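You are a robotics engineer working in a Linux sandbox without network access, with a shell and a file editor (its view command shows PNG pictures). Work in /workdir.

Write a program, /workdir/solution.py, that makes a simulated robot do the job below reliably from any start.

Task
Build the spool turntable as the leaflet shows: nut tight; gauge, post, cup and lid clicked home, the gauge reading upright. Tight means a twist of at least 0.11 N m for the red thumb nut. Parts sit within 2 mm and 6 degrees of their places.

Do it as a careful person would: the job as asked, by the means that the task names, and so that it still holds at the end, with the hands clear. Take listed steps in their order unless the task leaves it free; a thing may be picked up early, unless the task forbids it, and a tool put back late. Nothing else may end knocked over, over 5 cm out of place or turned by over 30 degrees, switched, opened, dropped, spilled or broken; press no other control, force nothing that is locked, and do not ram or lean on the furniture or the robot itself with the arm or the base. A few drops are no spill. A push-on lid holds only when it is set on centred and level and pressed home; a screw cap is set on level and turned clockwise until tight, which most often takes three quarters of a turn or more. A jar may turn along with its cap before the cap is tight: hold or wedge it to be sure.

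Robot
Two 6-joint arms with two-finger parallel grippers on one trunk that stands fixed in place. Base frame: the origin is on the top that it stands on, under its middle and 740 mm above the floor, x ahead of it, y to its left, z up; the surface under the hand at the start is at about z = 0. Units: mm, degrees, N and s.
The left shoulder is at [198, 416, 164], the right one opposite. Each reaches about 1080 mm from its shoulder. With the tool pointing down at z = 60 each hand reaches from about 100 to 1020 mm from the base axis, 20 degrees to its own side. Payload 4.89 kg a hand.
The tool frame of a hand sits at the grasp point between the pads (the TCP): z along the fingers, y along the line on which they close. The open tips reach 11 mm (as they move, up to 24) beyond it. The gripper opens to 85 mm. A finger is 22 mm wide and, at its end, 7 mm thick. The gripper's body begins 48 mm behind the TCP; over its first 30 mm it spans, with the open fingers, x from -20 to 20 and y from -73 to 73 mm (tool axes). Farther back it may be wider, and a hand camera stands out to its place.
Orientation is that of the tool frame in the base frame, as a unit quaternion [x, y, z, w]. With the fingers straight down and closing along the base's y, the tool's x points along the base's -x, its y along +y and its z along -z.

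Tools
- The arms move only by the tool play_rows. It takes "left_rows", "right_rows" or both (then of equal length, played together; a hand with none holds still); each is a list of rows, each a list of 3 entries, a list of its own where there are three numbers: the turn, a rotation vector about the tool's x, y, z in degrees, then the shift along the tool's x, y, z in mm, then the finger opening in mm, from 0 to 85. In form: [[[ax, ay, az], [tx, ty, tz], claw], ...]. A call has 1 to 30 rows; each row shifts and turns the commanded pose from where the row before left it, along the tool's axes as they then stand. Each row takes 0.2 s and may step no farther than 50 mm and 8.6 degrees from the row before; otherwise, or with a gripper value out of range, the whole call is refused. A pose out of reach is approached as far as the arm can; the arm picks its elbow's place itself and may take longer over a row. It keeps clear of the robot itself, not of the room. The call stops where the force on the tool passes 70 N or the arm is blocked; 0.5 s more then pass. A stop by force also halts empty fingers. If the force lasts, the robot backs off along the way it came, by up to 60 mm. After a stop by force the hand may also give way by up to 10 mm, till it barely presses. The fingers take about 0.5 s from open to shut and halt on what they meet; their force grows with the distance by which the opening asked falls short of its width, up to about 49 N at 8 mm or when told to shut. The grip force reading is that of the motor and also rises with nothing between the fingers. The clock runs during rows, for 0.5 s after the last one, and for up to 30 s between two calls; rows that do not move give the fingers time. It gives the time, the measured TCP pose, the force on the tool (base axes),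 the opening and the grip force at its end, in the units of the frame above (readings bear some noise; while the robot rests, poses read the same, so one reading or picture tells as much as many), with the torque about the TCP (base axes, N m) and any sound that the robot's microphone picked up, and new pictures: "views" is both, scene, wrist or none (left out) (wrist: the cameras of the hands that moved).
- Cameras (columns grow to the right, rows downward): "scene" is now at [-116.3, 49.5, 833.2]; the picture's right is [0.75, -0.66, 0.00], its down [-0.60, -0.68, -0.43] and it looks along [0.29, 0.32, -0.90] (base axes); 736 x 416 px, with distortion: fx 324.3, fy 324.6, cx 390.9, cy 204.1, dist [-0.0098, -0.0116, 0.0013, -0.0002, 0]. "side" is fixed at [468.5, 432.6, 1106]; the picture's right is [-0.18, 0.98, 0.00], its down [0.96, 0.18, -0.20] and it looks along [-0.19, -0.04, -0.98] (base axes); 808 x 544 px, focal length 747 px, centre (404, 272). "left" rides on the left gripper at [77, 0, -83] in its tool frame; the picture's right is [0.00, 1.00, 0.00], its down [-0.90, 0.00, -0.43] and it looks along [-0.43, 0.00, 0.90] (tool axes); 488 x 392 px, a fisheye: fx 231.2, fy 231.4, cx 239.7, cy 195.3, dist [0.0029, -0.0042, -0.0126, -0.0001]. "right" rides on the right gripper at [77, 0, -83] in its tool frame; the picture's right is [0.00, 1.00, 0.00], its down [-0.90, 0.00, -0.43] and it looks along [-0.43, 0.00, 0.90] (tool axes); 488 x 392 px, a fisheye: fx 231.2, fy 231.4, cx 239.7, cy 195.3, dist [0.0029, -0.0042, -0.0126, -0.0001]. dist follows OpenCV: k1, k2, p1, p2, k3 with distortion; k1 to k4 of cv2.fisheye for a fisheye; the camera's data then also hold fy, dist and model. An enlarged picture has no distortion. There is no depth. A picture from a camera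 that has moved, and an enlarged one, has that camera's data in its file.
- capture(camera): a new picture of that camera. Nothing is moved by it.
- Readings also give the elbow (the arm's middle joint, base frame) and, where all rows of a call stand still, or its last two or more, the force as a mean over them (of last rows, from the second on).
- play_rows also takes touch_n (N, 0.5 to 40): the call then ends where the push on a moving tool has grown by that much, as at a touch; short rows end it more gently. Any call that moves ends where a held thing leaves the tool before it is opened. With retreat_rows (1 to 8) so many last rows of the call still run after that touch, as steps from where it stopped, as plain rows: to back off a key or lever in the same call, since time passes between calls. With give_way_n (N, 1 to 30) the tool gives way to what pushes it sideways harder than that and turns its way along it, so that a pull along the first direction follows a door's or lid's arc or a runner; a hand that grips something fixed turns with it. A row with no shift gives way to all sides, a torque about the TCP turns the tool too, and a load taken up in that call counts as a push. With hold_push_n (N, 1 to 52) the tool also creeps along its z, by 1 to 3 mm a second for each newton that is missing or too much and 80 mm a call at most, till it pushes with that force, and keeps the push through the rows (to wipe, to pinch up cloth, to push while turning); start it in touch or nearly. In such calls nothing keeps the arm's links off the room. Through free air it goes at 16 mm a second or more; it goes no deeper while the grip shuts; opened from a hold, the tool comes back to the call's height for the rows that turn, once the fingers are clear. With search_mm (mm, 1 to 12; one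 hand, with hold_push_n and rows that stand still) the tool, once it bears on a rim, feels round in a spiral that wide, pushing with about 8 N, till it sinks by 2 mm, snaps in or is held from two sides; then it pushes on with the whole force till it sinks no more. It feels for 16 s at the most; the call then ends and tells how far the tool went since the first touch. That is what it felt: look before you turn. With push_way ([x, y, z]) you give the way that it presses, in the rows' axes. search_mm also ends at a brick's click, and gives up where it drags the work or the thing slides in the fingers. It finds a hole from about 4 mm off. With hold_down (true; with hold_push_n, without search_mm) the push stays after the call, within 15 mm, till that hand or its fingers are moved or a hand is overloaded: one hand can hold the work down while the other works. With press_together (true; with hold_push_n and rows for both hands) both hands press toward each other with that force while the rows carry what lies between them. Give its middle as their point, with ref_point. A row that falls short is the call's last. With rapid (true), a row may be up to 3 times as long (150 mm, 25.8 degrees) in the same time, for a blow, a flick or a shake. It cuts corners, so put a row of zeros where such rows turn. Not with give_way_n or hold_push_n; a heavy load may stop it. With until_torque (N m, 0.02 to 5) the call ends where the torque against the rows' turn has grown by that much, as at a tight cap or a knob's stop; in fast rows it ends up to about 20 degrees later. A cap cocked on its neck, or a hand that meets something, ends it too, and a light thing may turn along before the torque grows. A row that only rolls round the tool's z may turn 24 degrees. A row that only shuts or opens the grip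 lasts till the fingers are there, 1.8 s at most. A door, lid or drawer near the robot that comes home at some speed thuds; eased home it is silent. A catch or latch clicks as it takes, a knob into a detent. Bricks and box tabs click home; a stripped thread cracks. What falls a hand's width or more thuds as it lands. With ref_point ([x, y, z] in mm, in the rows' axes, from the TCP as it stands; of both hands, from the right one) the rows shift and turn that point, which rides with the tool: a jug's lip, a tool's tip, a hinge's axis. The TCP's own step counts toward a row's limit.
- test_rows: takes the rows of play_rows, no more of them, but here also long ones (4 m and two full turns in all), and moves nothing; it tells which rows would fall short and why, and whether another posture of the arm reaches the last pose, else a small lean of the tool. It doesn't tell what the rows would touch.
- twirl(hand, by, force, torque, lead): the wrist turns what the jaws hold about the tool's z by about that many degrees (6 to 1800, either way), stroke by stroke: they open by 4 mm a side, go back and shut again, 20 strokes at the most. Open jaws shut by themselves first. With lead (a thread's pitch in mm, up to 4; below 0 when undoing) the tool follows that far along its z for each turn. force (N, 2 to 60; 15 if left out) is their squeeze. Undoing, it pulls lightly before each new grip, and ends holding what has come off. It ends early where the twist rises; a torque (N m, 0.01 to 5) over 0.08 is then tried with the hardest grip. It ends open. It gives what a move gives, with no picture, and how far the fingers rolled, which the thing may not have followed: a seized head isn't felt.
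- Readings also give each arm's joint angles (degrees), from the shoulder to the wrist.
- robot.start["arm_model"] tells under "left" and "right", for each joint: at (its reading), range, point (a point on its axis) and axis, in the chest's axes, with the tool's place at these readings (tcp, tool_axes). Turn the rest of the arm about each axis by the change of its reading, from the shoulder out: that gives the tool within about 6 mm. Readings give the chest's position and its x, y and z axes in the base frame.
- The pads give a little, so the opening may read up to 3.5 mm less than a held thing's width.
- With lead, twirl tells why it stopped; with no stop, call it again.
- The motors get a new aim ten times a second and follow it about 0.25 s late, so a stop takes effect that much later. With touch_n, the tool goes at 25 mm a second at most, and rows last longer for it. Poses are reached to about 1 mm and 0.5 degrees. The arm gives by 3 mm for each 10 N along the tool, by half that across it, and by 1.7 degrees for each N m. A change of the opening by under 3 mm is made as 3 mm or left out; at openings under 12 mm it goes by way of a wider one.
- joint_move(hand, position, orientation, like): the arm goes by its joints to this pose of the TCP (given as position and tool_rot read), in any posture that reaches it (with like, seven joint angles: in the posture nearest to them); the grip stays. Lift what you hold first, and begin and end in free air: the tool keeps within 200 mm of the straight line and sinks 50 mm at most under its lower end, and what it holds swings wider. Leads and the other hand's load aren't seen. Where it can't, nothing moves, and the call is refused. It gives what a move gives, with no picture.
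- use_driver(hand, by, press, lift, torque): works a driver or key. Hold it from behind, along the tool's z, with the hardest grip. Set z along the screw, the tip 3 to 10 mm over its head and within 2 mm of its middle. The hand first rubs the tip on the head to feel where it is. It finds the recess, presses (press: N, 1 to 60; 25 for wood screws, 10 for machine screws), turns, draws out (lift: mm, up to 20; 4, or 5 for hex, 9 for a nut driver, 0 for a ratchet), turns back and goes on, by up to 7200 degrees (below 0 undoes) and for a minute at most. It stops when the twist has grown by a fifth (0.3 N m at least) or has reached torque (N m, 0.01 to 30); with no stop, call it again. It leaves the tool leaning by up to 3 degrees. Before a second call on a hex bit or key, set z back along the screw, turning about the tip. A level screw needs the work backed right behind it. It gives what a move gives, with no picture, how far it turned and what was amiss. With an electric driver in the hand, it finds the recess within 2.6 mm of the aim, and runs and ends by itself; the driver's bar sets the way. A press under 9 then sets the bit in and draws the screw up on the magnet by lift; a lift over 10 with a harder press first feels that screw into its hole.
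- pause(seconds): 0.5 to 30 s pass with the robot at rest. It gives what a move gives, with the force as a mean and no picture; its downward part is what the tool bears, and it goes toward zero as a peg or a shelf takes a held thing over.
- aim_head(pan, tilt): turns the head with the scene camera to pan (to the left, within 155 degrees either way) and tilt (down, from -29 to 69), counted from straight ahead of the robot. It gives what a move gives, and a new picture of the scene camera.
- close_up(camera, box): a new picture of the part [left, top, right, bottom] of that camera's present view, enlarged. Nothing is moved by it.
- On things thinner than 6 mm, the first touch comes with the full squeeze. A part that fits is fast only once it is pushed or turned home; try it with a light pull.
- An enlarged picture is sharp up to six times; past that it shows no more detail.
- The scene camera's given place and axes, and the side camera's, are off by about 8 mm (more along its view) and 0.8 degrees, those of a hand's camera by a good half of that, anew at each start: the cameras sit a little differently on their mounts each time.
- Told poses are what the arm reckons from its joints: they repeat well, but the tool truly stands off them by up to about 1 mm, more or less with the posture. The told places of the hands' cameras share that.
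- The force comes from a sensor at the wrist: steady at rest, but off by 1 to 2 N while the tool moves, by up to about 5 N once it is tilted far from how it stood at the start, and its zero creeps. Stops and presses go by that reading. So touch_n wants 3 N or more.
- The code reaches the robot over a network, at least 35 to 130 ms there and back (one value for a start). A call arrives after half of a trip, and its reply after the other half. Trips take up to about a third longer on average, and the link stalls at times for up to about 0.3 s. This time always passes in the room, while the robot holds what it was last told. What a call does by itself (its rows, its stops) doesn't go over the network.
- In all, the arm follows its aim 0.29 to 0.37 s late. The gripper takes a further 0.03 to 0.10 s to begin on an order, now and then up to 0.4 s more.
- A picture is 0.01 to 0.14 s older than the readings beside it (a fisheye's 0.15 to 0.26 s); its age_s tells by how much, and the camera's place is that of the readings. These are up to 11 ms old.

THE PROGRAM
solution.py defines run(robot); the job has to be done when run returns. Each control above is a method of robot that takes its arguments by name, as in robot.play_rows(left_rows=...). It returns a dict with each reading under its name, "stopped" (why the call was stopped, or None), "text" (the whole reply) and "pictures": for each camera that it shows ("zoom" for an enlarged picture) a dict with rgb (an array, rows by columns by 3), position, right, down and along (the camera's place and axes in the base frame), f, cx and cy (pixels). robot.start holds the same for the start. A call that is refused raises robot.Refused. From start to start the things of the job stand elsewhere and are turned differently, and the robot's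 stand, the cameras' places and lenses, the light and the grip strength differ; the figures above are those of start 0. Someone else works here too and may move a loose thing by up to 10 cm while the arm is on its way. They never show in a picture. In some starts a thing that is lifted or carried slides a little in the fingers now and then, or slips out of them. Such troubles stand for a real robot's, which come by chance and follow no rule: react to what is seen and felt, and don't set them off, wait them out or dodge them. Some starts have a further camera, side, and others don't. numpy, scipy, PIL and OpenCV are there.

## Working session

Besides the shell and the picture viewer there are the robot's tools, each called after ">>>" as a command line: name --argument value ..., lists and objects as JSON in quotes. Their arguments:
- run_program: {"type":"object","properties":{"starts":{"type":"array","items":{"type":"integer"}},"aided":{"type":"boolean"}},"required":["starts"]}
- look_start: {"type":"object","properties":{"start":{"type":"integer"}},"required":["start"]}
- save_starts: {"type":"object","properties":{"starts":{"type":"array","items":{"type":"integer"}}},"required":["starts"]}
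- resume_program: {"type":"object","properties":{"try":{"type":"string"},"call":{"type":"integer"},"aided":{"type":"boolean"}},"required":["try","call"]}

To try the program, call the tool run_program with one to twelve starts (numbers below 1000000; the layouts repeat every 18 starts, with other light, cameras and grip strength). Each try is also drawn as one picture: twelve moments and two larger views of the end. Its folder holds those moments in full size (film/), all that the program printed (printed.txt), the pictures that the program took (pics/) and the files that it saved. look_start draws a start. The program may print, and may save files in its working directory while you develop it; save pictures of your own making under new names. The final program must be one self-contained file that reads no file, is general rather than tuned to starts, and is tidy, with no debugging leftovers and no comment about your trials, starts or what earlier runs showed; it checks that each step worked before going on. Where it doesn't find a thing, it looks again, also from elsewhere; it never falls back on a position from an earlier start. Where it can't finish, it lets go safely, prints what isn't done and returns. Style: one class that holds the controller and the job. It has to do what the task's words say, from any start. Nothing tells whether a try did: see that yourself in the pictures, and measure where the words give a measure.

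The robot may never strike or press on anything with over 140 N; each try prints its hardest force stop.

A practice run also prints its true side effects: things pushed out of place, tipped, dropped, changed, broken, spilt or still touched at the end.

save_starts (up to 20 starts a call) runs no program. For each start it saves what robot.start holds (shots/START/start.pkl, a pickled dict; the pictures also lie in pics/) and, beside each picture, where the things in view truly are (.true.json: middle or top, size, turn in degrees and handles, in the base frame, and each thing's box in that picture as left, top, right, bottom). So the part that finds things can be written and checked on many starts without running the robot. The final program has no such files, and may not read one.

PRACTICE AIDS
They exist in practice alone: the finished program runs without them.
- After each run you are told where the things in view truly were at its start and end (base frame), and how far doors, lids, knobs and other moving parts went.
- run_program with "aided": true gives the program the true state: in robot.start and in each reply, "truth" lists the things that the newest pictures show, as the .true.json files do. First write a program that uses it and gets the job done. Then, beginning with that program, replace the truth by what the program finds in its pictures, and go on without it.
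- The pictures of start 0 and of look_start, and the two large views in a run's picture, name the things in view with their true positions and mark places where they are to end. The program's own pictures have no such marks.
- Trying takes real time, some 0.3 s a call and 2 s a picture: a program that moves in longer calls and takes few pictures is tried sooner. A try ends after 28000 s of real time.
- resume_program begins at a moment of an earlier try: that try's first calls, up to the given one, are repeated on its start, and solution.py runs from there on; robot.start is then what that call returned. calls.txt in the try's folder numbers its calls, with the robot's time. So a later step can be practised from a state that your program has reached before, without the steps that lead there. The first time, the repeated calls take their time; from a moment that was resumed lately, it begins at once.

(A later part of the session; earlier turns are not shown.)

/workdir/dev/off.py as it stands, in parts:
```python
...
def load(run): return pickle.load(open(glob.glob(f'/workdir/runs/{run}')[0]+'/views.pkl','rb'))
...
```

View /workdir/runs/034_start112/film.png

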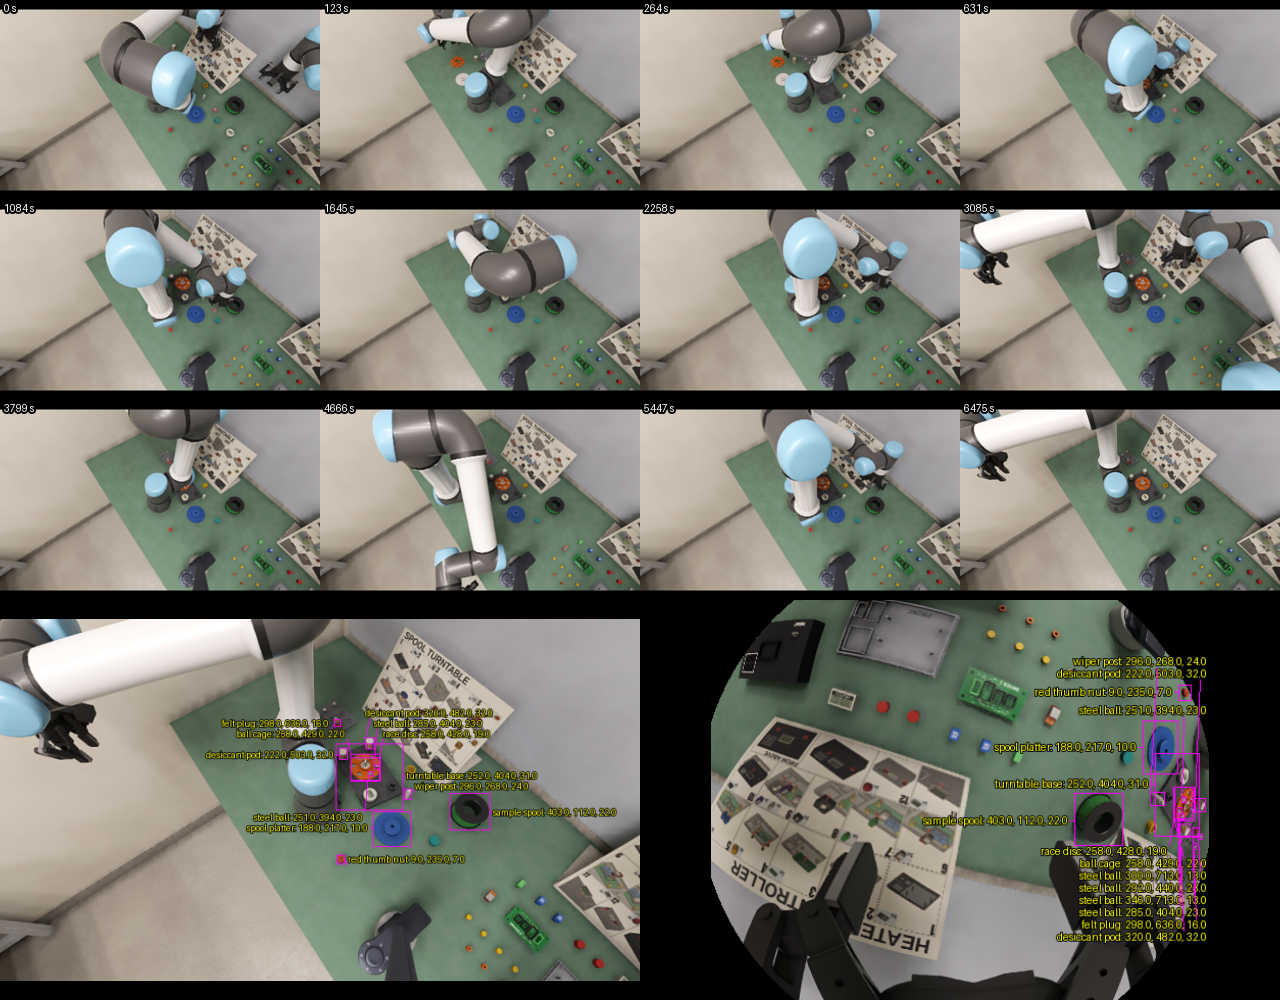

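```bash
cd /workdir/dev; grep -n "^#37[3-9]\|^#38[0-9]\|NOTE #38[0-9]" -A0 /workdir/runs/034_start112/log.txt | cut -c1-330; grep -n "NOTE #385" -A12 /workdir/runs/034_start112/log.txt | cut -c1-100; python3 - <<'E'
import pickle
V=pickle.load(open('/workdir/runs/034_start112/views.pkl','rb'))
print(len(V))
for i,v in enumerate(V):
    if 690<v['t']<760 or 845<v['t']<855 or 985<v['t']<990: print(i,v['t'],v['at'], v['pos'].round())
E
```

```text
535:#373 695.7 play_rows {'left_rows': '8 rows, claw 28.0', 'touch_n': 6} -> [344.6, 663.2, 35.5] F[-0.6, 0.4, 0.2] T[-0.06, -0.11, 0.02] w28.4 g0.1 q[-61.4, 1.5, 0.0, 141.1, 142.6, 90.2, -1.3] stop=None left joints allow a turn about the tool's z of: [170.0, -170.0]
536:#374 697.3 play_rows {'left_rows': '3 rows, claw 0.0'} -> [344.6, 663.2, 35.5] F[-0.6, 0.5, 0.0] T[-0.08, -0.12, 0.02] w15.8 g42.9 q[-61.4, 1.5, 0.0, 141.1, 142.6, 90.2, -1.3] stop=None left joints allow a turn about the tool's z of: [170.0, -170.0]
537:#375 698.5 play_rows {'left_rows': '2 rows, claw 0.0'} -> [344.6, 663.2, 35.5] F[-0.6, 0.5, 0.3] T[-0.09, -0.12, 0.02] w15.8 g42.9 q[-61.4, 1.5, 0.0, 141.1, 142.6, 90.2, -1.3] stop=None left joints allow a turn about the tool's z of: [170.0, -170.0]
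--
539:#376 test {'left_rows': '20 rows, claw 0.0'} every row is in reach
540:#377 704.2 play_rows {'left_rows': '26 rows, claw 0.0'} -> [298.7, 501.8, 91.4] F[0.8, -0.1, 0.2] T[0.01, 0.12, -0.03] w0.0 g31.4 q[-49.6, -17.4, 0.0, 141.0, 105.1, 91.3, -3.2] stop=stopped in row 22 (left hand): the held thing left the tool; the commanded pose is now the measured one left joints allow a turn about the tool'
--
543:#378 705.9 play_rows {'left_rows': '3 rows, claw 7.0'} -> [298.6, 501.7, 91.3] F[0.9, 0.1, 0.0] T[-0.03, 0.14, -0.02] w7.9 g0.0 q[-49.5, -17.3, 0.0, 141.0, 105.0, 91.3, -3.1] stop=None left joints allow a turn about the tool's z of: [170.0, -170.0]
544:#379 707.9 play_rows {'left_rows': '6 rows, claw 7.0'} -> [298.5, 501.6, 125.1] F[1.1, 0.8, 0.1] T[-0.12, 0.15, -0.02] w7.9 g0.0 q[-49.5, -20.9, 0.0, 137.3, 97.8, 91.3, -3.1] stop=None left joints allow a turn about the tool's z of: [170.0, -170.0]
545:#380 test {'left_rows': '17 rows, claw 85.0'} every row is in reach
546:#381 713.0 play_rows {'left_rows': '20 rows, claw 85.0'} -> [279.8, 399.9, 145.8] F[0.7, 0.9, 0.4] T[-0.1, 0.08, 0.03] w85.3 g0.0 q[-22.9, -31.1, 0.0, 139.7, 95.5, 97.1, -27.2] stop=None left joints allow a turn about the tool's z of: [140.0, -200.0]
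547:#382 capture
548:   NOTE #382 713s base 0.62 [0.31 0.4  0.08] [251.69 403.11   0.  ] -101.82
549:#383 test {'left_rows': '13 rows, claw 85.0'} every row is in reach
550:#384 717.6 play_rows {'left_rows': '16 rows, claw 85.0'} -> [318.5, 488.3, 147.5] F[0.3, 0.2, 0.5] T[-0.02, 0.02, 0.0] w85.3 g0.0 q[-36.3, -26.6, 0.0, 138.9, 106.7, 98.6, -57.5] stop=None left joints allow a turn about the tool's z of: [110.0, -230.0]
551:#385 capture
552:   NOTE #385 718s strangers left -40 [[169.1  318.37  19.2 ]
--
564:#386 test {'left_rows': '9 rows, claw 85.0'} every row is in reach
565:#387 721.7 play_rows {'left_rows': '12 rows, claw 85.0'} -> [295.3, 499.7, 94.9] F[-0.4, 0.2, 0.5] T[-0.02, -0.07, 0.02] w85.3 g0.0 q[-51.4, -34.5, 0.0, 151.4, 117.0, 90.0, -77.7] stop=None left joints allow a turn about the tool's z of: [90.0, -250.0]
566:#388 close_up
567:#389 test {'left_rows': '11 rows, claw 85.0'} every row is in reach
--
5093:#3730 test {'right_rows': '18 rows, claw 85.0'} right hand would fall short: row 5, 6, 7, 8, 9, 10, 11, 12, 13, 14, 15 (row 5: the arm would meet the robot's body; short by 5.0 mm and 2.0 degrees; no clear posture reaches the last pose from here; i
5094:#3731 test {'right_rows': '21 rows, claw 85.0'} right hand would fall short: row 16, 17, 18, 19, 20 (row 16: the arm would meet the robot's body; short by 7.0 mm and 2.0 degrees; no clear posture reaches the last pose from here; it does with the to
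5095:#3732 test {'right_rows': '22 rows, claw 85.0'} right hand would fall short: row 14, 15, 16, 17, 18, 19, 20, 21 (row 14: the arm would meet the robot's body; short by 4.0 mm and 1.0 degrees; no clear posture reaches the last pose from here; it does
5096:#3733 test {'right_rows': '25 rows, claw 85.0'} right hand would fall short: row 21, 22, 23, 24 (row 21: the arm would meet the robot's body; short by 4.0 mm and 1.0 degrees; no clear posture reaches the last pose from here; it does with the tool t
5097:#3734 test {'right_rows': '28 rows, claw 85.0'} right hand would fall short: row 22, 23, 24, 25, 26, 27 (row 22: the arm would meet the robot's body; short by 5.0 mm and 1.0 degrees; no clear posture reaches the last pose from here; it does with th
5098:#3735 test {'right_rows': '28 rows, claw 85.0'} right hand would fall short: row 25, 26, 27 (row 25: the arm would meet the robot's body; short by 5.0 mm and 0.0 degrees; no clear posture reaches the last pose from here; it does with the tool turne
5099:#3736 test {'right_rows': '28 rows, claw 85.0'} right hand would fall short: row 26, 27 (row 26: the arm would meet the robot's body; short by 11.0 mm and 1.0 degrees; no clear posture reaches the last pose from here; it does with the tool turned b
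5100:#3737 test {'right_rows': '28 rows, claw 85.0'} right hand would fall short: row 7, 8, 9, 10, 11, 12, 13, 14, 15, 16, 17, 18, 19, 20, 21, 25, 26, 27, 28 (row 7: the arm would meet the robot's body; short by 5.0 mm and 0.0 degrees; no clear posture 
5101:#3738 test {'right_rows': '17 rows, claw 85.0'} every row is in reach
5102:#3739 5725.0 play_rows {'right_rows': '20 rows, claw 85.0'} -> [-187.9, 202.8, 141.0] F[0.2, 2.0, 0.2] T[-0.24, -0.05, 0.06] w85.3 g0.2 q[98.3, 37.7, 0.0, 66.9, 84.9, 85.1, 13.4] stop=None right joints allow a turn about the tool's z of: [160.0, -180.0]
5103:#3740 capture
--
5116:#3741 test {'right_rows': '21 rows, claw 85.0'} right hand would fall short: row 5, 6, 7, 8, 9, 10, 11, 12, 13, 14, 15, 16, 17, 18, 19, 20 (row 5: the arm would meet the robot's body; short by 7.0 mm and 3.0 degrees; no clear posture reaches the la
5117:#3742 test {'right_rows': '24 rows, claw 85.0'} right hand would fall short: row 4, 5, 6, 7, 8, 9, 10, 11, 12, 13, 14, 15, 16, 17, 18, 19, 20, 21, 22, 23 (row 4: the arm would meet the robot's body; short by 8.0 mm and 2.0 degrees; no clear posture
5118:#3743 test {'right_rows': '24 rows, claw 85.0'} right hand would fall short: row 11, 12, 13, 14, 15, 16, 17, 18, 19, 20, 21, 22, 23 (row 11: the arm would meet the robot's body; short by 4.0 mm and 2.0 degrees; no clear posture reaches the last pos
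5119:#3744 test {'right_rows': '28 rows, claw 85.0'} right hand would fall short: row 4, 5, 6, 7, 8, 9, 10, 11, 12, 13, 14, 15, 16, 17, 18, 19, 20, 21, 22, 23, 24, 25, 26, 27 (row 4: the arm would meet the robot's body; short by 11.0 mm and 2.0 degrees;
5120:#3745 test {'right_rows': '28 rows, claw 85.0'} right hand would fall short: row 17, 18, 19, 20, 21, 22, 23, 24, 25, 26, 27 (row 17: the arm would meet the robot's body; short by 8.0 mm and 2.0 degrees; no clear posture reaches the last pose from h
5121:#3746 test {'right_rows': '28 rows, claw 85.0'} right hand would fall short: row 3, 4, 5, 6, 7, 8, 9, 10, 11, 12, 13, 14, 15, 16, 17, 18, 19, 20, 21, 22, 23, 24, 25, 26, 27 (row 3: the arm would meet the robot's body; short by 16.0 mm and 2.0 degre
5122:#3747 test {'right_rows': '28 rows, claw 85.0'} right hand would fall short: row 7, 8, 9, 10, 11, 14, 15, 21, 22, 23, 24, 25, 26, 27 (row 7: the arm would meet the robot's body; short by 3.0 mm and 1.0 degrees; no clear posture reaches the last pos
5123:#3748 test {'right_rows': '28 rows, claw 85.0'} right hand would fall short: row 2, 3, 4, 5, 6, 7, 8, 9, 10, 11, 12, 13, 14, 15, 16, 17, 18, 19, 20, 21, 22, 23, 24, 25, 26, 27 (row 2: the arm would meet the robot's body; short by 11.0 mm and 0.0 de
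5124:#3749 test {'right_rows': '20 rows, claw 85.0'} right hand would fall short: row 7, 8, 9, 10, 11, 12, 13, 14, 15, 16, 17, 18, 19 (row 7: the arm would meet the robot's body; short by 5.0 mm and 2.0 degrees; no clear posture reaches the last pose fr
5125:#3750 test {'right_rows': '23 rows, claw 85.0'} right hand would fall short: row 6, 7, 8, 9, 10, 11, 12, 13, 14, 15, 16, 17, 18, 19, 20, 21, 22 (row 6: the arm would meet the robot's body; short by 3.0 mm and 2.0 degrees; no clear posture reaches t
5126:#3751 test {'right_rows': '23 rows, claw 85.0'} right hand would fall short: row 10, 11, 12, 13, 14, 15, 16, 17, 18, 19, 20, 21, 22 (row 10: the arm would meet the robot's body; short by 4.0 mm and 2.0 degrees; no clear posture reaches the last pos
5127:#3752 test {'right_rows': '26 rows, claw 85.0'} right hand would fall short: row 5, 6, 7, 8, 9, 10, 11, 12, 13, 14, 15, 16, 17, 18, 19, 20, 21, 22, 23, 24, 25 (row 5: the arm would meet the robot's body; short by 4.0 mm and 1.0 degrees; no clear po
5128:#3753 test {'right_rows': '26 rows, claw 85.0'} right hand would fall short: row 13, 14, 15, 16, 17, 18, 19, 20, 21, 22, 23, 24, 25 (row 13: the arm would meet the robot's body; short by 5.0 mm and 3.0 degrees; no clear posture reaches the last pos
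5129:#3754 test {'right_rows': '28 rows, claw 85.0'} right hand would fall short: row 4, 5, 6, 7, 8, 9, 10, 11, 12, 13, 14, 15, 16, 17, 18, 19, 20, 21, 22, 23, 24, 25, 26, 27 (row 4: the arm would meet the robot's body; short by 6.0 mm and 1.0 degrees; 
5130:#3755 test {'right_rows': '28 rows, claw 85.0'} right hand would fall short: row 17, 18, 19, 20, 21, 22, 23, 24, 25, 26, 27 (row 17: the arm would meet the robot's body; short by 6.0 mm and 2.0 degrees; no clear posture reaches the last pose from h
5131:#3756 test {'right_rows': '28 rows, claw 85.0'} right hand would fall short: row 3, 4, 5, 6, 7, 8, 9, 10, 11, 12, 13, 14, 15, 16, 17, 18, 19, 20, 21, 22, 23, 24, 25, 26, 27 (row 3: the arm would meet the robot's body; short by 6.0 mm and 1.0 degree
5132:#3757 test {'right_rows': '28 rows, claw 85.0'} right hand would fall short: row 7, 8, 9, 10, 11, 14, 15, 16, 21, 22, 23, 24, 25, 26, 27 (row 7: the arm would meet the robot's body; short by 5.0 mm and 1.0 degrees; no clear posture reaches the last
5133:#3758 test {'right_rows': '28 rows, claw 85.0'} right hand would fall short: row 3, 4, 5, 6, 7, 8, 9, 10, 11, 12, 13, 14, 15, 16, 17, 18, 19, 20, 21, 22, 23, 24, 25, 26, 27 (row 3: the arm would meet the robot's body; short by 29.0 mm and 3.0 degre
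5134:#3759 test {'right_rows': '24 rows, claw 85.0'} right hand would fall short: row 3, 4, 5, 6, 7, 8, 9, 10, 11, 12, 13, 14 (row 3: the arm would meet the robot's body; short by 6.0 mm and 2.0 degrees; no clear posture reaches the last pose from here;
5135:#3760 test {'right_rows': '25 rows, claw 85.0'} right hand would fall short: row 8, 9, 10, 11, 12, 13, 14, 15, 16, 17, 18 (row 8: the arm would meet the robot's body; short by 1.0 mm and 3.0 degrees; no clear posture reaches the last pose from here
5136:#3761 test {'right_rows': '28 rows, claw 85.0'} right hand would fall short: row 3, 4, 5, 6, 7, 8, 9, 10, 11, 12, 13, 14, 15, 16 (row 3: the arm would meet the robot's body; short by 10.0 mm and 2.0 degrees; no clear posture reaches the last pose f
5137:#3762 test {'right_rows': '28 rows, claw 85.0'} right hand would fall short: row 17, 18, 19, 20, 21, 22, 23, 24, 25 (row 17: the arm would meet the robot's body; short by 4.0 mm and 2.0 degrees; no clear posture reaches the last pose from here; it 
5138:#3763 test {'right_rows': '28 rows, claw 85.0'} right hand would fall short: row 2, 3, 4, 5, 6, 7, 8, 9, 10, 11, 12, 13, 14, 15 (row 2: the arm would meet the robot's body; short by 5.0 mm and 0.0 degrees; no clear posture reaches the last pose fro
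5139:#3764 test {'right_rows': '28 rows, claw 85.0'} right hand would fall short: row 2, 3, 4, 5, 6, 7, 8, 9, 10, 11, 12, 13, 14, 15 (row 2: the arm would meet the robot's body; short by 18.0 mm and 1.0 degrees; no clear posture reaches the last pose fr
5140:#3765 test {'right_rows': '28 rows, claw 85.0'} right hand would fall short: row 8, 9, 10, 11, 12, 13, 14, 15, 16, 17, 18, 19, 20, 21, 23, 24, 25, 26, 27, 28 (row 8: the arm would meet the robot's body; short by 10.0 mm and 2.0 degrees; no clear po
5141:#3766 test {'right_rows': '20 rows, claw 85.0'} right hand would fall short: row 18, 19 (row 18: the arm would meet the robot's body; short by 6.0 mm and 5.0 degrees; no clear posture reaches the last pose from here; it does with the tool turned by
5142:#3767 test {'right_rows': '23 rows, claw 85.0'} right hand would fall short: row 18, 19, 20, 21, 22 (row 18: the arm would meet the robot's body; short by 6.0 mm and 4.0 degrees; no clear posture reaches the last pose from here; it does with the to
5143:#3768 test {'right_rows': '26 rows, claw 85.0'} right hand would fall short: row 10, 11, 12, 13, 14, 15, 16, 17, 18, 19, 20, 21, 22, 23, 24, 25 (row 10: the arm would meet the robot's body; short by 4.0 mm and 3.0 degrees; no clear posture reaches 
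5144:#3769 test {'right_rows': '26 rows, claw 85.0'} right hand would fall short: row 24, 25 (row 24: the arm would meet the robot's body; short by 6.0 mm and 2.0 degrees; no clear posture reaches the last pose from here; it does with the tool turned by
5145:#3770 test {'right_rows': '28 rows, claw 85.0'} right hand would fall short: row 5, 6, 7, 8, 9, 10, 11, 12, 13, 14, 15, 16, 17, 18, 19, 20, 21, 22, 23, 24, 25, 26, 27 (row 5: the arm would meet the robot's body; short by 5.0 mm and 2.0 degrees; no 
5146:#3771 test {'right_rows': '28 rows, claw 85.0'} right hand would fall short: row 27 (row 27: the arm would meet the robot's body; short by 19.0 mm and 4.0 degrees; no clear posture reaches the last pose from here; it does with the tool turned by [-
5147:#3772 test {'right_rows': '28 rows, claw 85.0'} right hand would fall short: row 4, 5, 6, 7, 8, 9, 10, 11, 12, 13, 14, 15, 16, 17, 18, 19, 20, 21, 22, 23, 24, 25, 26, 27 (row 4: the arm would meet the robot's body; short by 17.0 mm and 4.0 degrees;
5148:#3773 test {'right_rows': '28 rows, claw 85.0'} right hand would fall short: row 8, 9, 10, 11, 12, 13, 14, 15, 16, 24, 25, 26, 27 (row 8: the arm would meet the robot's body; short by 6.0 mm and 2.0 degrees; no clear posture reaches the last pose f
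5149:#3774 test {'right_rows': '28 rows, claw 85.0'} right hand would fall short: row 3, 4, 5, 6, 7, 8, 9, 10, 11, 12, 13, 14, 15, 24, 25, 26, 27 (row 3: the arm would meet the robot's body; short by 30.0 mm and 4.0 degrees; no clear posture reaches the
5150:#3775 test {'right_rows': '24 rows, claw 85.0'} every row is in reach
5151:#3776 5738.7 play_rows {'right_rows': '27 rows, claw 85.0'} -> [-209.8, 280.3, 124.3] F[0.3, 1.8, 2.0] T[-0.2, -0.21, 0.14] w85.3 g0.1 q[91.4, 34.6, 0.0, 84.5, 125.5, 60.7, 102.8] stop=None right joints allow a turn about the tool's z of: [70.0, -270.0]
5152:#3777 close_up
5153:#3778 test {'right_rows': '28 rows, claw 85.0'} right hand would fall short: row 10, 11, 12, 13, 14, 15, 16, 17, 18, 19, 20 (row 10: the arm would meet the robot's body; short by 3.0 mm and 4.0 degrees; no clear posture reaches the last pose from h
5154:#3779 test {'right_rows': '28 rows, claw 85.0'} right hand would fall short: row 18, 19, 20, 21, 22, 23, 24 (row 18: the arm would meet the robot's body; short by 8.0 mm and 6.0 degrees; no clear posture reaches the last pose from here; it does wit
5155:#3780 test {'right_rows': '28 rows, claw 85.0'} right hand would fall short: row 9, 10, 11, 12, 13, 14, 15, 16, 17, 18 (row 9: the arm would meet the robot's body; short by 7.0 mm and 4.0 degrees; no clear posture reaches the last pose from here; i
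< truncated lines 76-137 >
...the arm would meet the robot's body; short by 6.0 mm and 2.0 degrees; no clear posture reaches the last
5218:#3843 test {'right_rows': '28 rows, claw 85.0'} right hand would fall short: row 9, 10, 11, 12, 13, 14, 15, 16, 17, 18, 19, 20, 21, 22, 23, 24, 25, 26, 27 (row 9: the arm would meet the robot's body; short by 7.0 mm and 1.0 degrees; no clear postur
5219:#3844 test {'right_rows': '28 rows, claw 85.0'} right hand would fall short: row 14, 15, 16, 17, 18, 19, 20, 21, 22, 23, 24, 25, 26, 27 (row 14: the arm would meet the robot's body; short by 4.0 mm and 1.0 degrees; no clear posture reaches the last
5220:#3845 test {'right_rows': '28 rows, claw 85.0'} right hand would fall short: row 7, 8, 9, 10, 11, 12, 13, 14, 15, 16, 17, 18, 19, 20, 21, 22, 23, 24, 25, 26 (row 7: the arm would meet the robot's body; short by 6.0 mm and 1.0 degrees; no clear post
5221:#3846 test {'right_rows': '28 rows, claw 85.0'} right hand would fall short: row 6, 7, 8, 9, 10, 11, 12, 13, 14, 15, 16, 22, 23, 24, 25, 26, 27 (row 6: the arm would meet the robot's body; short by 16.0 mm and 2.0 degrees; no clear posture reaches 
5222:#3847 test {'right_rows': '28 rows, claw 85.0'} right hand would fall short: row 5, 6, 7, 8, 9, 10, 11, 13, 15, 16, 17, 18, 19, 20, 21, 22, 23, 24, 25, 26 (row 5: the arm would meet the robot's body; short by 24.0 mm and 2.0 degrees; no clear postu
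5223:#3848 test {'right_rows': '14 rows, claw 85.0'} right hand would fall short: row 9, 10, 11, 12, 13 (row 9: the arm would meet the robot's body; short by 5.0 mm and 1.0 degrees; no clear posture reaches the last pose from here; it does with the tool
5224:#3849 test {'right_rows': '16 rows, claw 85.0'} right hand would fall short: row 10, 11, 12, 13, 14, 15 (row 10: the arm would meet the robot's body; short by 3.0 mm and 0.0 degrees; no clear posture reaches the last pose from here; it does with th
5225:#3850 test {'right_rows': '20 rows, claw 85.0'} right hand would fall short: row 13, 14, 15, 16, 17, 18, 19 (row 13: the arm would meet the robot's body; short by 7.0 mm and 1.0 degrees; no clear posture reaches the last pose from here; it does wit
5226:#3851 test {'right_rows': '20 rows, claw 85.0'} right hand would fall short: row 15, 16, 17, 18, 19 (row 15: the arm would meet the robot's body; short by 5.0 mm and 0.0 degrees; no clear posture reaches the last pose from here; it does with the to
5227:#3852 test {'right_rows': '24 rows, claw 85.0'} right hand would fall short: row 14, 15, 16, 17, 18, 19, 20, 21, 22, 23 (row 14: the arm would meet the robot's body; short by 6.0 mm and 1.0 degrees; no clear posture reaches the last pose from here;
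5228:#3853 test {'right_rows': '26 rows, claw 85.0'} right hand would fall short: row 21, 22, 23, 24, 25 (row 21: the arm would meet the robot's body; short by 3.0 mm and 0.0 degrees; no clear posture reaches the last pose from here; it does with the to
5229:#3854 test {'right_rows': '28 rows, claw 85.0'} right hand would fall short: row 8, 9, 10, 11, 17, 18, 19, 20, 25, 26 (row 8: the arm would meet the robot's body; short by 7.0 mm and 0.0 degrees; no clear posture reaches the last pose from here; it
5230:#3855 test {'right_rows': '28 rows, claw 85.0'} right hand would fall short: row 6, 7, 8, 9, 10, 11, 12, 13, 14, 25, 26, 27 (row 6: the arm would meet the robot's body; short by 6.0 mm and 0.0 degrees; no clear posture reaches the last pose from he
5231:#3856 test {'right_rows': '28 rows, claw 85.0'} right hand would fall short: row 4, 5, 6, 7, 8, 9, 10, 11, 12, 13, 26, 27 (row 4: the arm would meet the robot's body; short by 5.0 mm and 0.0 degrees; no clear posture reaches the last pose from here
5232:#3857 test {'right_rows': '28 rows, claw 85.0'} right hand would fall short: row 10, 11, 12, 13, 14, 15, 16, 17, 18, 19, 20 (row 10: the arm would meet the robot's body; short by 10.0 mm and 8.0 degrees; another posture of the arm reaches the last 
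5233:#3858 test {'right_rows': '28 rows, claw 85.0'} right hand would fall short: row 15, 16, 17, 18, 19, 20, 21, 22, 23, 24 (row 15: the arm would meet the robot's body; short by 3.0 mm and 3.0 degrees; another posture of the arm reaches the last pose)
5234:#3859 test {'right_rows': '28 rows, claw 85.0'} right hand would fall short: row 9, 10, 11, 12, 13, 14, 15, 16, 17, 18 (row 9: the arm would meet the robot's body; short by 12.0 mm and 6.0 degrees; another posture of the arm reaches the last pose)
5235:#3860 test {'right_rows': '18 rows, claw 85.0'} right hand would fall short: row 8, 9, 10, 11, 12, 13, 14, 15, 16, 17 (row 8: the arm would meet the robot's body; short by 4.0 mm and 1.0 degrees; no clear posture reaches the last pose from here; it
5236:#3861 test {'right_rows': '21 rows, claw 85.0'} right hand would fall short: row 10, 11, 12, 13, 14, 15, 16, 17, 18, 19, 20 (row 10: the arm would meet the robot's body; short by 8.0 mm and 2.0 degrees; no clear posture reaches the last pose from h
5237:#3862 test {'right_rows': '21 rows, claw 85.0'} right hand would fall short: row 10, 11, 12, 13, 14, 15, 16, 17, 18, 19, 20 (row 10: the arm would meet the robot's body; short by 8.0 mm and 2.0 degrees; no clear posture reaches the last pose from h
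5238:#3863 test {'right_rows': '24 rows, claw 85.0'} right hand would fall short: row 11, 12, 13, 14, 15, 16, 17, 18, 19, 20, 21, 22, 23, 24 (row 11: the arm would meet the robot's body; short by 7.0 mm and 2.0 degrees; no clear posture reaches the last
5239:#3864 test {'right_rows': '25 rows, claw 85.0'} right hand would fall short: row 14, 15, 16, 17, 18, 19, 20, 21, 22, 23, 24 (row 14: the arm would meet the robot's body; short by 7.0 mm and 2.0 degrees; no clear posture reaches the last pose from h
5240:#3865 test {'right_rows': '28 rows, claw 85.0'} right hand would fall short: row 11, 12, 13, 14, 15, 16, 17, 18, 19, 20, 21, 22, 23, 24, 25, 26, 27, 28 (row 11: the arm would meet the robot's body; short by 6.0 mm and 1.0 degrees; no clear posture 
5241:#3866 test {'right_rows': '28 rows, claw 85.0'} right hand would fall short: row 9, 10, 11, 12, 13, 14, 20, 21, 22, 23, 24, 25, 26, 27, 28 (row 9: the arm would meet the robot's body; short by 3.0 mm and 1.0 degrees; no clear posture reaches the la
5242:#3867 test {'right_rows': '28 rows, claw 85.0'} right hand would fall short: row 7, 8, 9, 10, 11, 12, 15, 17, 18, 19, 20, 21, 22, 23, 24, 25, 26, 27, 28 (row 7: the arm would meet the robot's body; short by 13.0 mm and 1.0 degrees; no clear posture
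5243:#3868 test {'right_rows': '28 rows, claw 85.0'} right hand would fall short: row 4, 5, 6, 7, 8, 9, 10, 11, 12, 13, 14, 21, 22, 23, 24, 25, 26, 27, 28 (row 4: the arm would meet the robot's body; short by 13.0 mm and 1.0 degrees; no clear posture re
5244:#3869 test {'right_rows': '28 rows, claw 85.0'} right hand would fall short: row 5, 6, 7, 8, 9, 10, 11, 12, 13, 14, 15, 16, 17, 18, 24, 25, 26, 27, 28 (row 5: the arm would meet the robot's body; short by 6.0 mm and 0.0 degrees; no clear posture re
5245:#3870 test {'right_rows': '15 rows, claw 85.0'} right hand would fall short: row 12, 13, 14 (row 12: the arm would meet the robot's body; short by 8.0 mm and 4.0 degrees; no clear posture reaches the last pose from here; it does with the tool turne
5246:#3871 test {'right_rows': '21 rows, claw 85.0'} right hand would fall short: row 18, 19, 20 (row 18: the arm would meet the robot's body; short by 16.0 mm and 3.0 degrees; no clear posture reaches the last pose from here; it does with the tool turn
5247:#3872 test {'right_rows': '25 rows, claw 85.0'} right hand would fall short: row 23, 24 (row 23: the arm would meet the robot's body; short by 3.0 mm and 3.0 degrees; no clear posture reaches the last pose from here; it does with the tool turned by
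5248:#3873 test {'right_rows': '28 rows, claw 85.0'} right hand would fall short: row 8, 9, 10, 11, 12, 13, 27 (row 8: the arm would meet the robot's body; short by 15.0 mm and 2.0 degrees; no clear posture reaches the last pose from here; it does with 
5249:#3874 test {'right_rows': '28 rows, claw 85.0'} right hand would fall short: row 23, 24, 25, 26, 27 (row 23: the arm would meet the robot's body; short by 4.0 mm and 2.0 degrees; no clear posture reaches the last pose from here; it does with the to
5250:#3875 test {'right_rows': '23 rows, claw 85.0'} every row is in reach
5251:#3876 5765.6 play_rows {'right_rows': '26 rows, claw 85.0'} -> [-182.0, 281.3, 106.3] F[0.1, 1.4, 1.0] T[-0.22, -0.06, 0.05] w85.3 g0.1 q[97.7, 34.8, 0.0, 83.3, 127.7, 87.1, -16.3] stop=None right joints allow a turn about the tool's z of: [190.0, -150.0]
5252:#3877 close_up
5253:#3878 test {'right_rows': '8 rows, claw 85.0'} every row is in reach
5254:#3879 5769.0 play_rows {'right_rows': '11 rows, claw 85.0'} -> [-173.6, 289.9, 106.1] F[-0.3, 1.5, 1.3] T[-0.22, -0.15, 0.06] w85.3 g0.2 q[95.1, 36.6, 0.0, 79.1, 120.9, 81.6, -58.6] stop=None right joints allow a turn about the tool's z of: [230.0, -110.0]
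5255:#3880 close_up
5256:   NOTE #3880 5769s made out ball 0.09 [-190.96  318.98   -3.48] [np.False_, np.False_]
5257:#3881 test {'right_rows': '28 rows, claw 85.0'} right hand would fall short: row 6, 7, 8, 9, 10, 11, 12, 13, 14, 15, 16, 17, 18, 19, 20, 21, 22, 23, 24, 25, 26, 27, 28 (row 6: the arm would meet the robot's body; short by 14.0 mm and 2.0 degrees; a
5258:#3882 test {'right_rows': '28 rows, claw 85.0'} right hand would fall short: row 6, 7, 8, 9, 10, 11, 12, 13, 14, 15, 16, 17, 18, 19, 20, 21, 22, 23, 24, 25, 26, 27, 28 (row 6: the arm would meet the robot's body; short by 5.0 mm and 1.0 degrees; an
5259:#3883 test {'right_rows': '28 rows, claw 85.0'} right hand would fall short: row 5, 6, 7, 8, 9, 10, 11, 12, 13, 14, 15, 16, 17, 18, 19, 20, 21, 22, 23, 24, 28 (row 5: the arm would meet the robot's body; short by 6.0 mm and 1.0 degrees; another pos
5260:#3884 test {'right_rows': '28 rows, claw 85.0'} right hand would fall short: row 7, 8, 9, 10, 11, 12, 13, 14, 15, 16, 17, 18, 19, 20, 21, 22, 23, 24, 25, 26, 27, 28 (row 7: the arm would meet the robot's body; short by 6.0 mm and 1.0 degrees; anoth
5261:#3885 test {'right_rows': '28 rows, claw 85.0'} right hand would fall short: row 5, 6, 7, 8, 9, 10, 11, 12, 13, 14, 15, 16, 17, 18, 19, 20, 21, 27, 28 (row 5: the arm would meet the robot's body; short by 14.0 mm and 2.0 degrees; another posture of
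5262:#3886 test {'right_rows': '28 rows, claw 85.0'} right hand would fall short: row 7, 8, 9, 10, 11, 12, 13, 14, 15, 16, 17, 18, 19, 20, 21, 22, 23, 24, 25, 26, 27, 28 (row 7: the arm would meet the robot's body; short by 10.0 mm and 1.0 degrees; anot
5263:#3887 test {'right_rows': '28 rows, claw 85.0'} right hand would fall short: row 8, 9, 10, 11, 12, 13, 14, 15, 16, 17, 18, 19, 20, 21, 22, 23, 24, 25, 26, 27, 28 (row 8: the arm would meet the robot's body; short by 15.0 mm and 2.0 degrees; another
5264:#3888 test {'right_rows': '28 rows, claw 85.0'} right hand would fall short: row 4, 5, 6, 7, 8, 9, 10, 11, 12, 13, 14, 15, 16, 17, 18, 19, 27 (row 4: the arm would meet the robot's body; short by 8.0 mm and 1.0 degrees; another posture of the arm r
5265:#3889 test {'right_rows': '28 rows, claw 85.0'} right hand would fall short: row 8, 9, 10, 11, 12, 13, 14, 15, 16, 17, 18, 19, 20, 21, 22, 23, 24, 25, 26, 27, 28 (row 8: the arm would meet the robot's body; short by 17.0 mm and 2.0 degrees; another
5266:#3890 test {'right_rows': '28 rows, claw 85.0'} right hand would fall short: row 7, 8, 9, 10, 11, 12, 13, 14, 15, 16, 17, 18, 19, 20, 21, 22, 23, 24, 25, 26, 27 (row 7: the arm would meet the robot's body; short by 18.0 mm and 2.0 degrees; another 
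5267:#3891 test {'right_rows': '28 rows, claw 85.0'} right hand would fall short: row 4, 5, 6, 7, 8, 9, 10, 11, 12, 13, 14, 15, 16, 17, 25, 26, 27 (row 4: the arm would meet the robot's body; short by 22.0 mm and 2.0 degrees; another posture of the arm 
5268:#3892 test {'right_rows': '28 rows, claw 85.0'} right hand would fall short: row 6, 7, 8, 9, 10, 11, 12, 13, 14, 15, 16, 17, 18, 19, 20, 21, 22, 23, 24, 25, 26, 27, 28 (row 6: the arm would meet the robot's body; short by 11.0 mm and 1.0 degrees; a
5269:#3893 test {'right_rows': '28 rows, claw 85.0'} right hand would fall short: row 7, 8, 9, 10, 11, 12, 13, 14, 15, 16, 17, 18, 19, 20, 21, 22, 23, 24, 25, 26, 27, 28 (row 7: the arm would meet the robot's body; short by 15.0 mm and 1.0 degrees; anot
5270:#3894 test {'right_rows': '28 rows, claw 85.0'} right hand would fall short: row 5, 6, 7, 8, 9, 10, 11, 12, 13, 14, 15, 16, 17, 18, 19, 20, 21, 22, 23, 24, 25, 26, 27, 28 (row 5: the arm would meet the robot's body; short by 5.0 mm and 0.0 degrees;
5271:#3895 test {'right_rows': '28 rows, claw 85.0'} right hand would fall short: row 8, 9, 10, 11, 12, 13, 14, 15, 16, 17, 18, 19, 20, 21, 22, 23, 24, 25, 26, 27, 28 (row 8: the arm would meet the robot's body; short by 15.0 mm and 1.0 degrees; another
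5272:#3896 test {'right_rows': '28 rows, claw 85.0'} right hand would fall short: row 5, 6, 7, 8, 9, 10, 11, 12, 13, 14, 15, 16, 17, 18, 19, 20, 21, 22, 23, 24, 25, 26, 27, 28 (row 5: the arm would meet the robot's body; short by 12.0 mm and 1.0 degrees
5273:#3897 test {'right_rows': '28 rows, claw 85.0'} right hand would fall short: row 7, 8, 9, 10, 11, 12, 13, 14, 15, 16, 17, 18, 19, 20, 21, 22, 23, 24, 25, 26, 27, 28 (row 7: the arm would meet the robot's body; short by 6.0 mm and 0.0 degrees; anoth
5274:#3898 test {'right_rows': '28 rows, claw 85.0'} right hand would fall short: row 8, 9, 10, 11, 12, 13, 14, 15, 16, 17, 18, 19, 20, 21, 22, 23, 24, 25, 26, 27, 28 (row 8: the arm would meet the robot's body; short by 10.0 mm and 1.0 degrees; another
5275:#3899 test {'right_rows': '28 rows, claw 85.0'} right hand would fall short: row 4, 5, 6, 7, 8, 9, 10, 11, 12, 13, 14, 15, 16, 17, 18, 19, 20, 21, 22, 23 (row 4: the arm would meet the robot's body; short by 7.0 mm and 0.0 degrees; another posture 
552:   NOTE #385 718s strangers left -40 [[169.1  318.37  19.2 ]
553- [116.58 475.1    7.2 ]
554- [292.99 391.92  19.2 ]
555- [134.03 391.72   7.2 ]
556- [200.07 486.78  19.2 ]
557- [180.57 420.81   7.2 ]
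558- [134.03 447.95   7.2 ]
559- [428.77 643.8    7.2 ]
560- [217.56 457.81  28.2 ]
561- [190.26 475.1    7.2 ]
562- [339.57 459.59   7.2 ]
563- [453.98 653.5    7.2 ]]
564-#386 test {'left_rows': '9 rows, claw 85.0'} every row is in reach
774
97 691.3 [346.20642927 667.21028935  13.        ] [344. 663.  62.]
98 713.0 None [280. 400. 146.]
99 717.6 None [318. 488. 147.]
100 721.7 [295.65108769 499.85746835  20.        ] [295. 500.  95.]
101 727.5 [295.65108769 499.85746835  20.        ] [295. 500.  95.]
102 736.3 [169.10179212 318.36628735  19.2       ] [170. 293.  90.]
103 743.9 [169.10179212 318.36628735  19.2       ] [215. 320. 146.]
104 750.8 [292.98869933 391.9241385   19.2       ] [300. 381.  93.]
105 755.4 [292.98869933 391.9241385   19.2       ] [306. 402. 118.]
120 851.0 None [304. 522. 148.]
143 986.8 None [379. 451. 286.]
```

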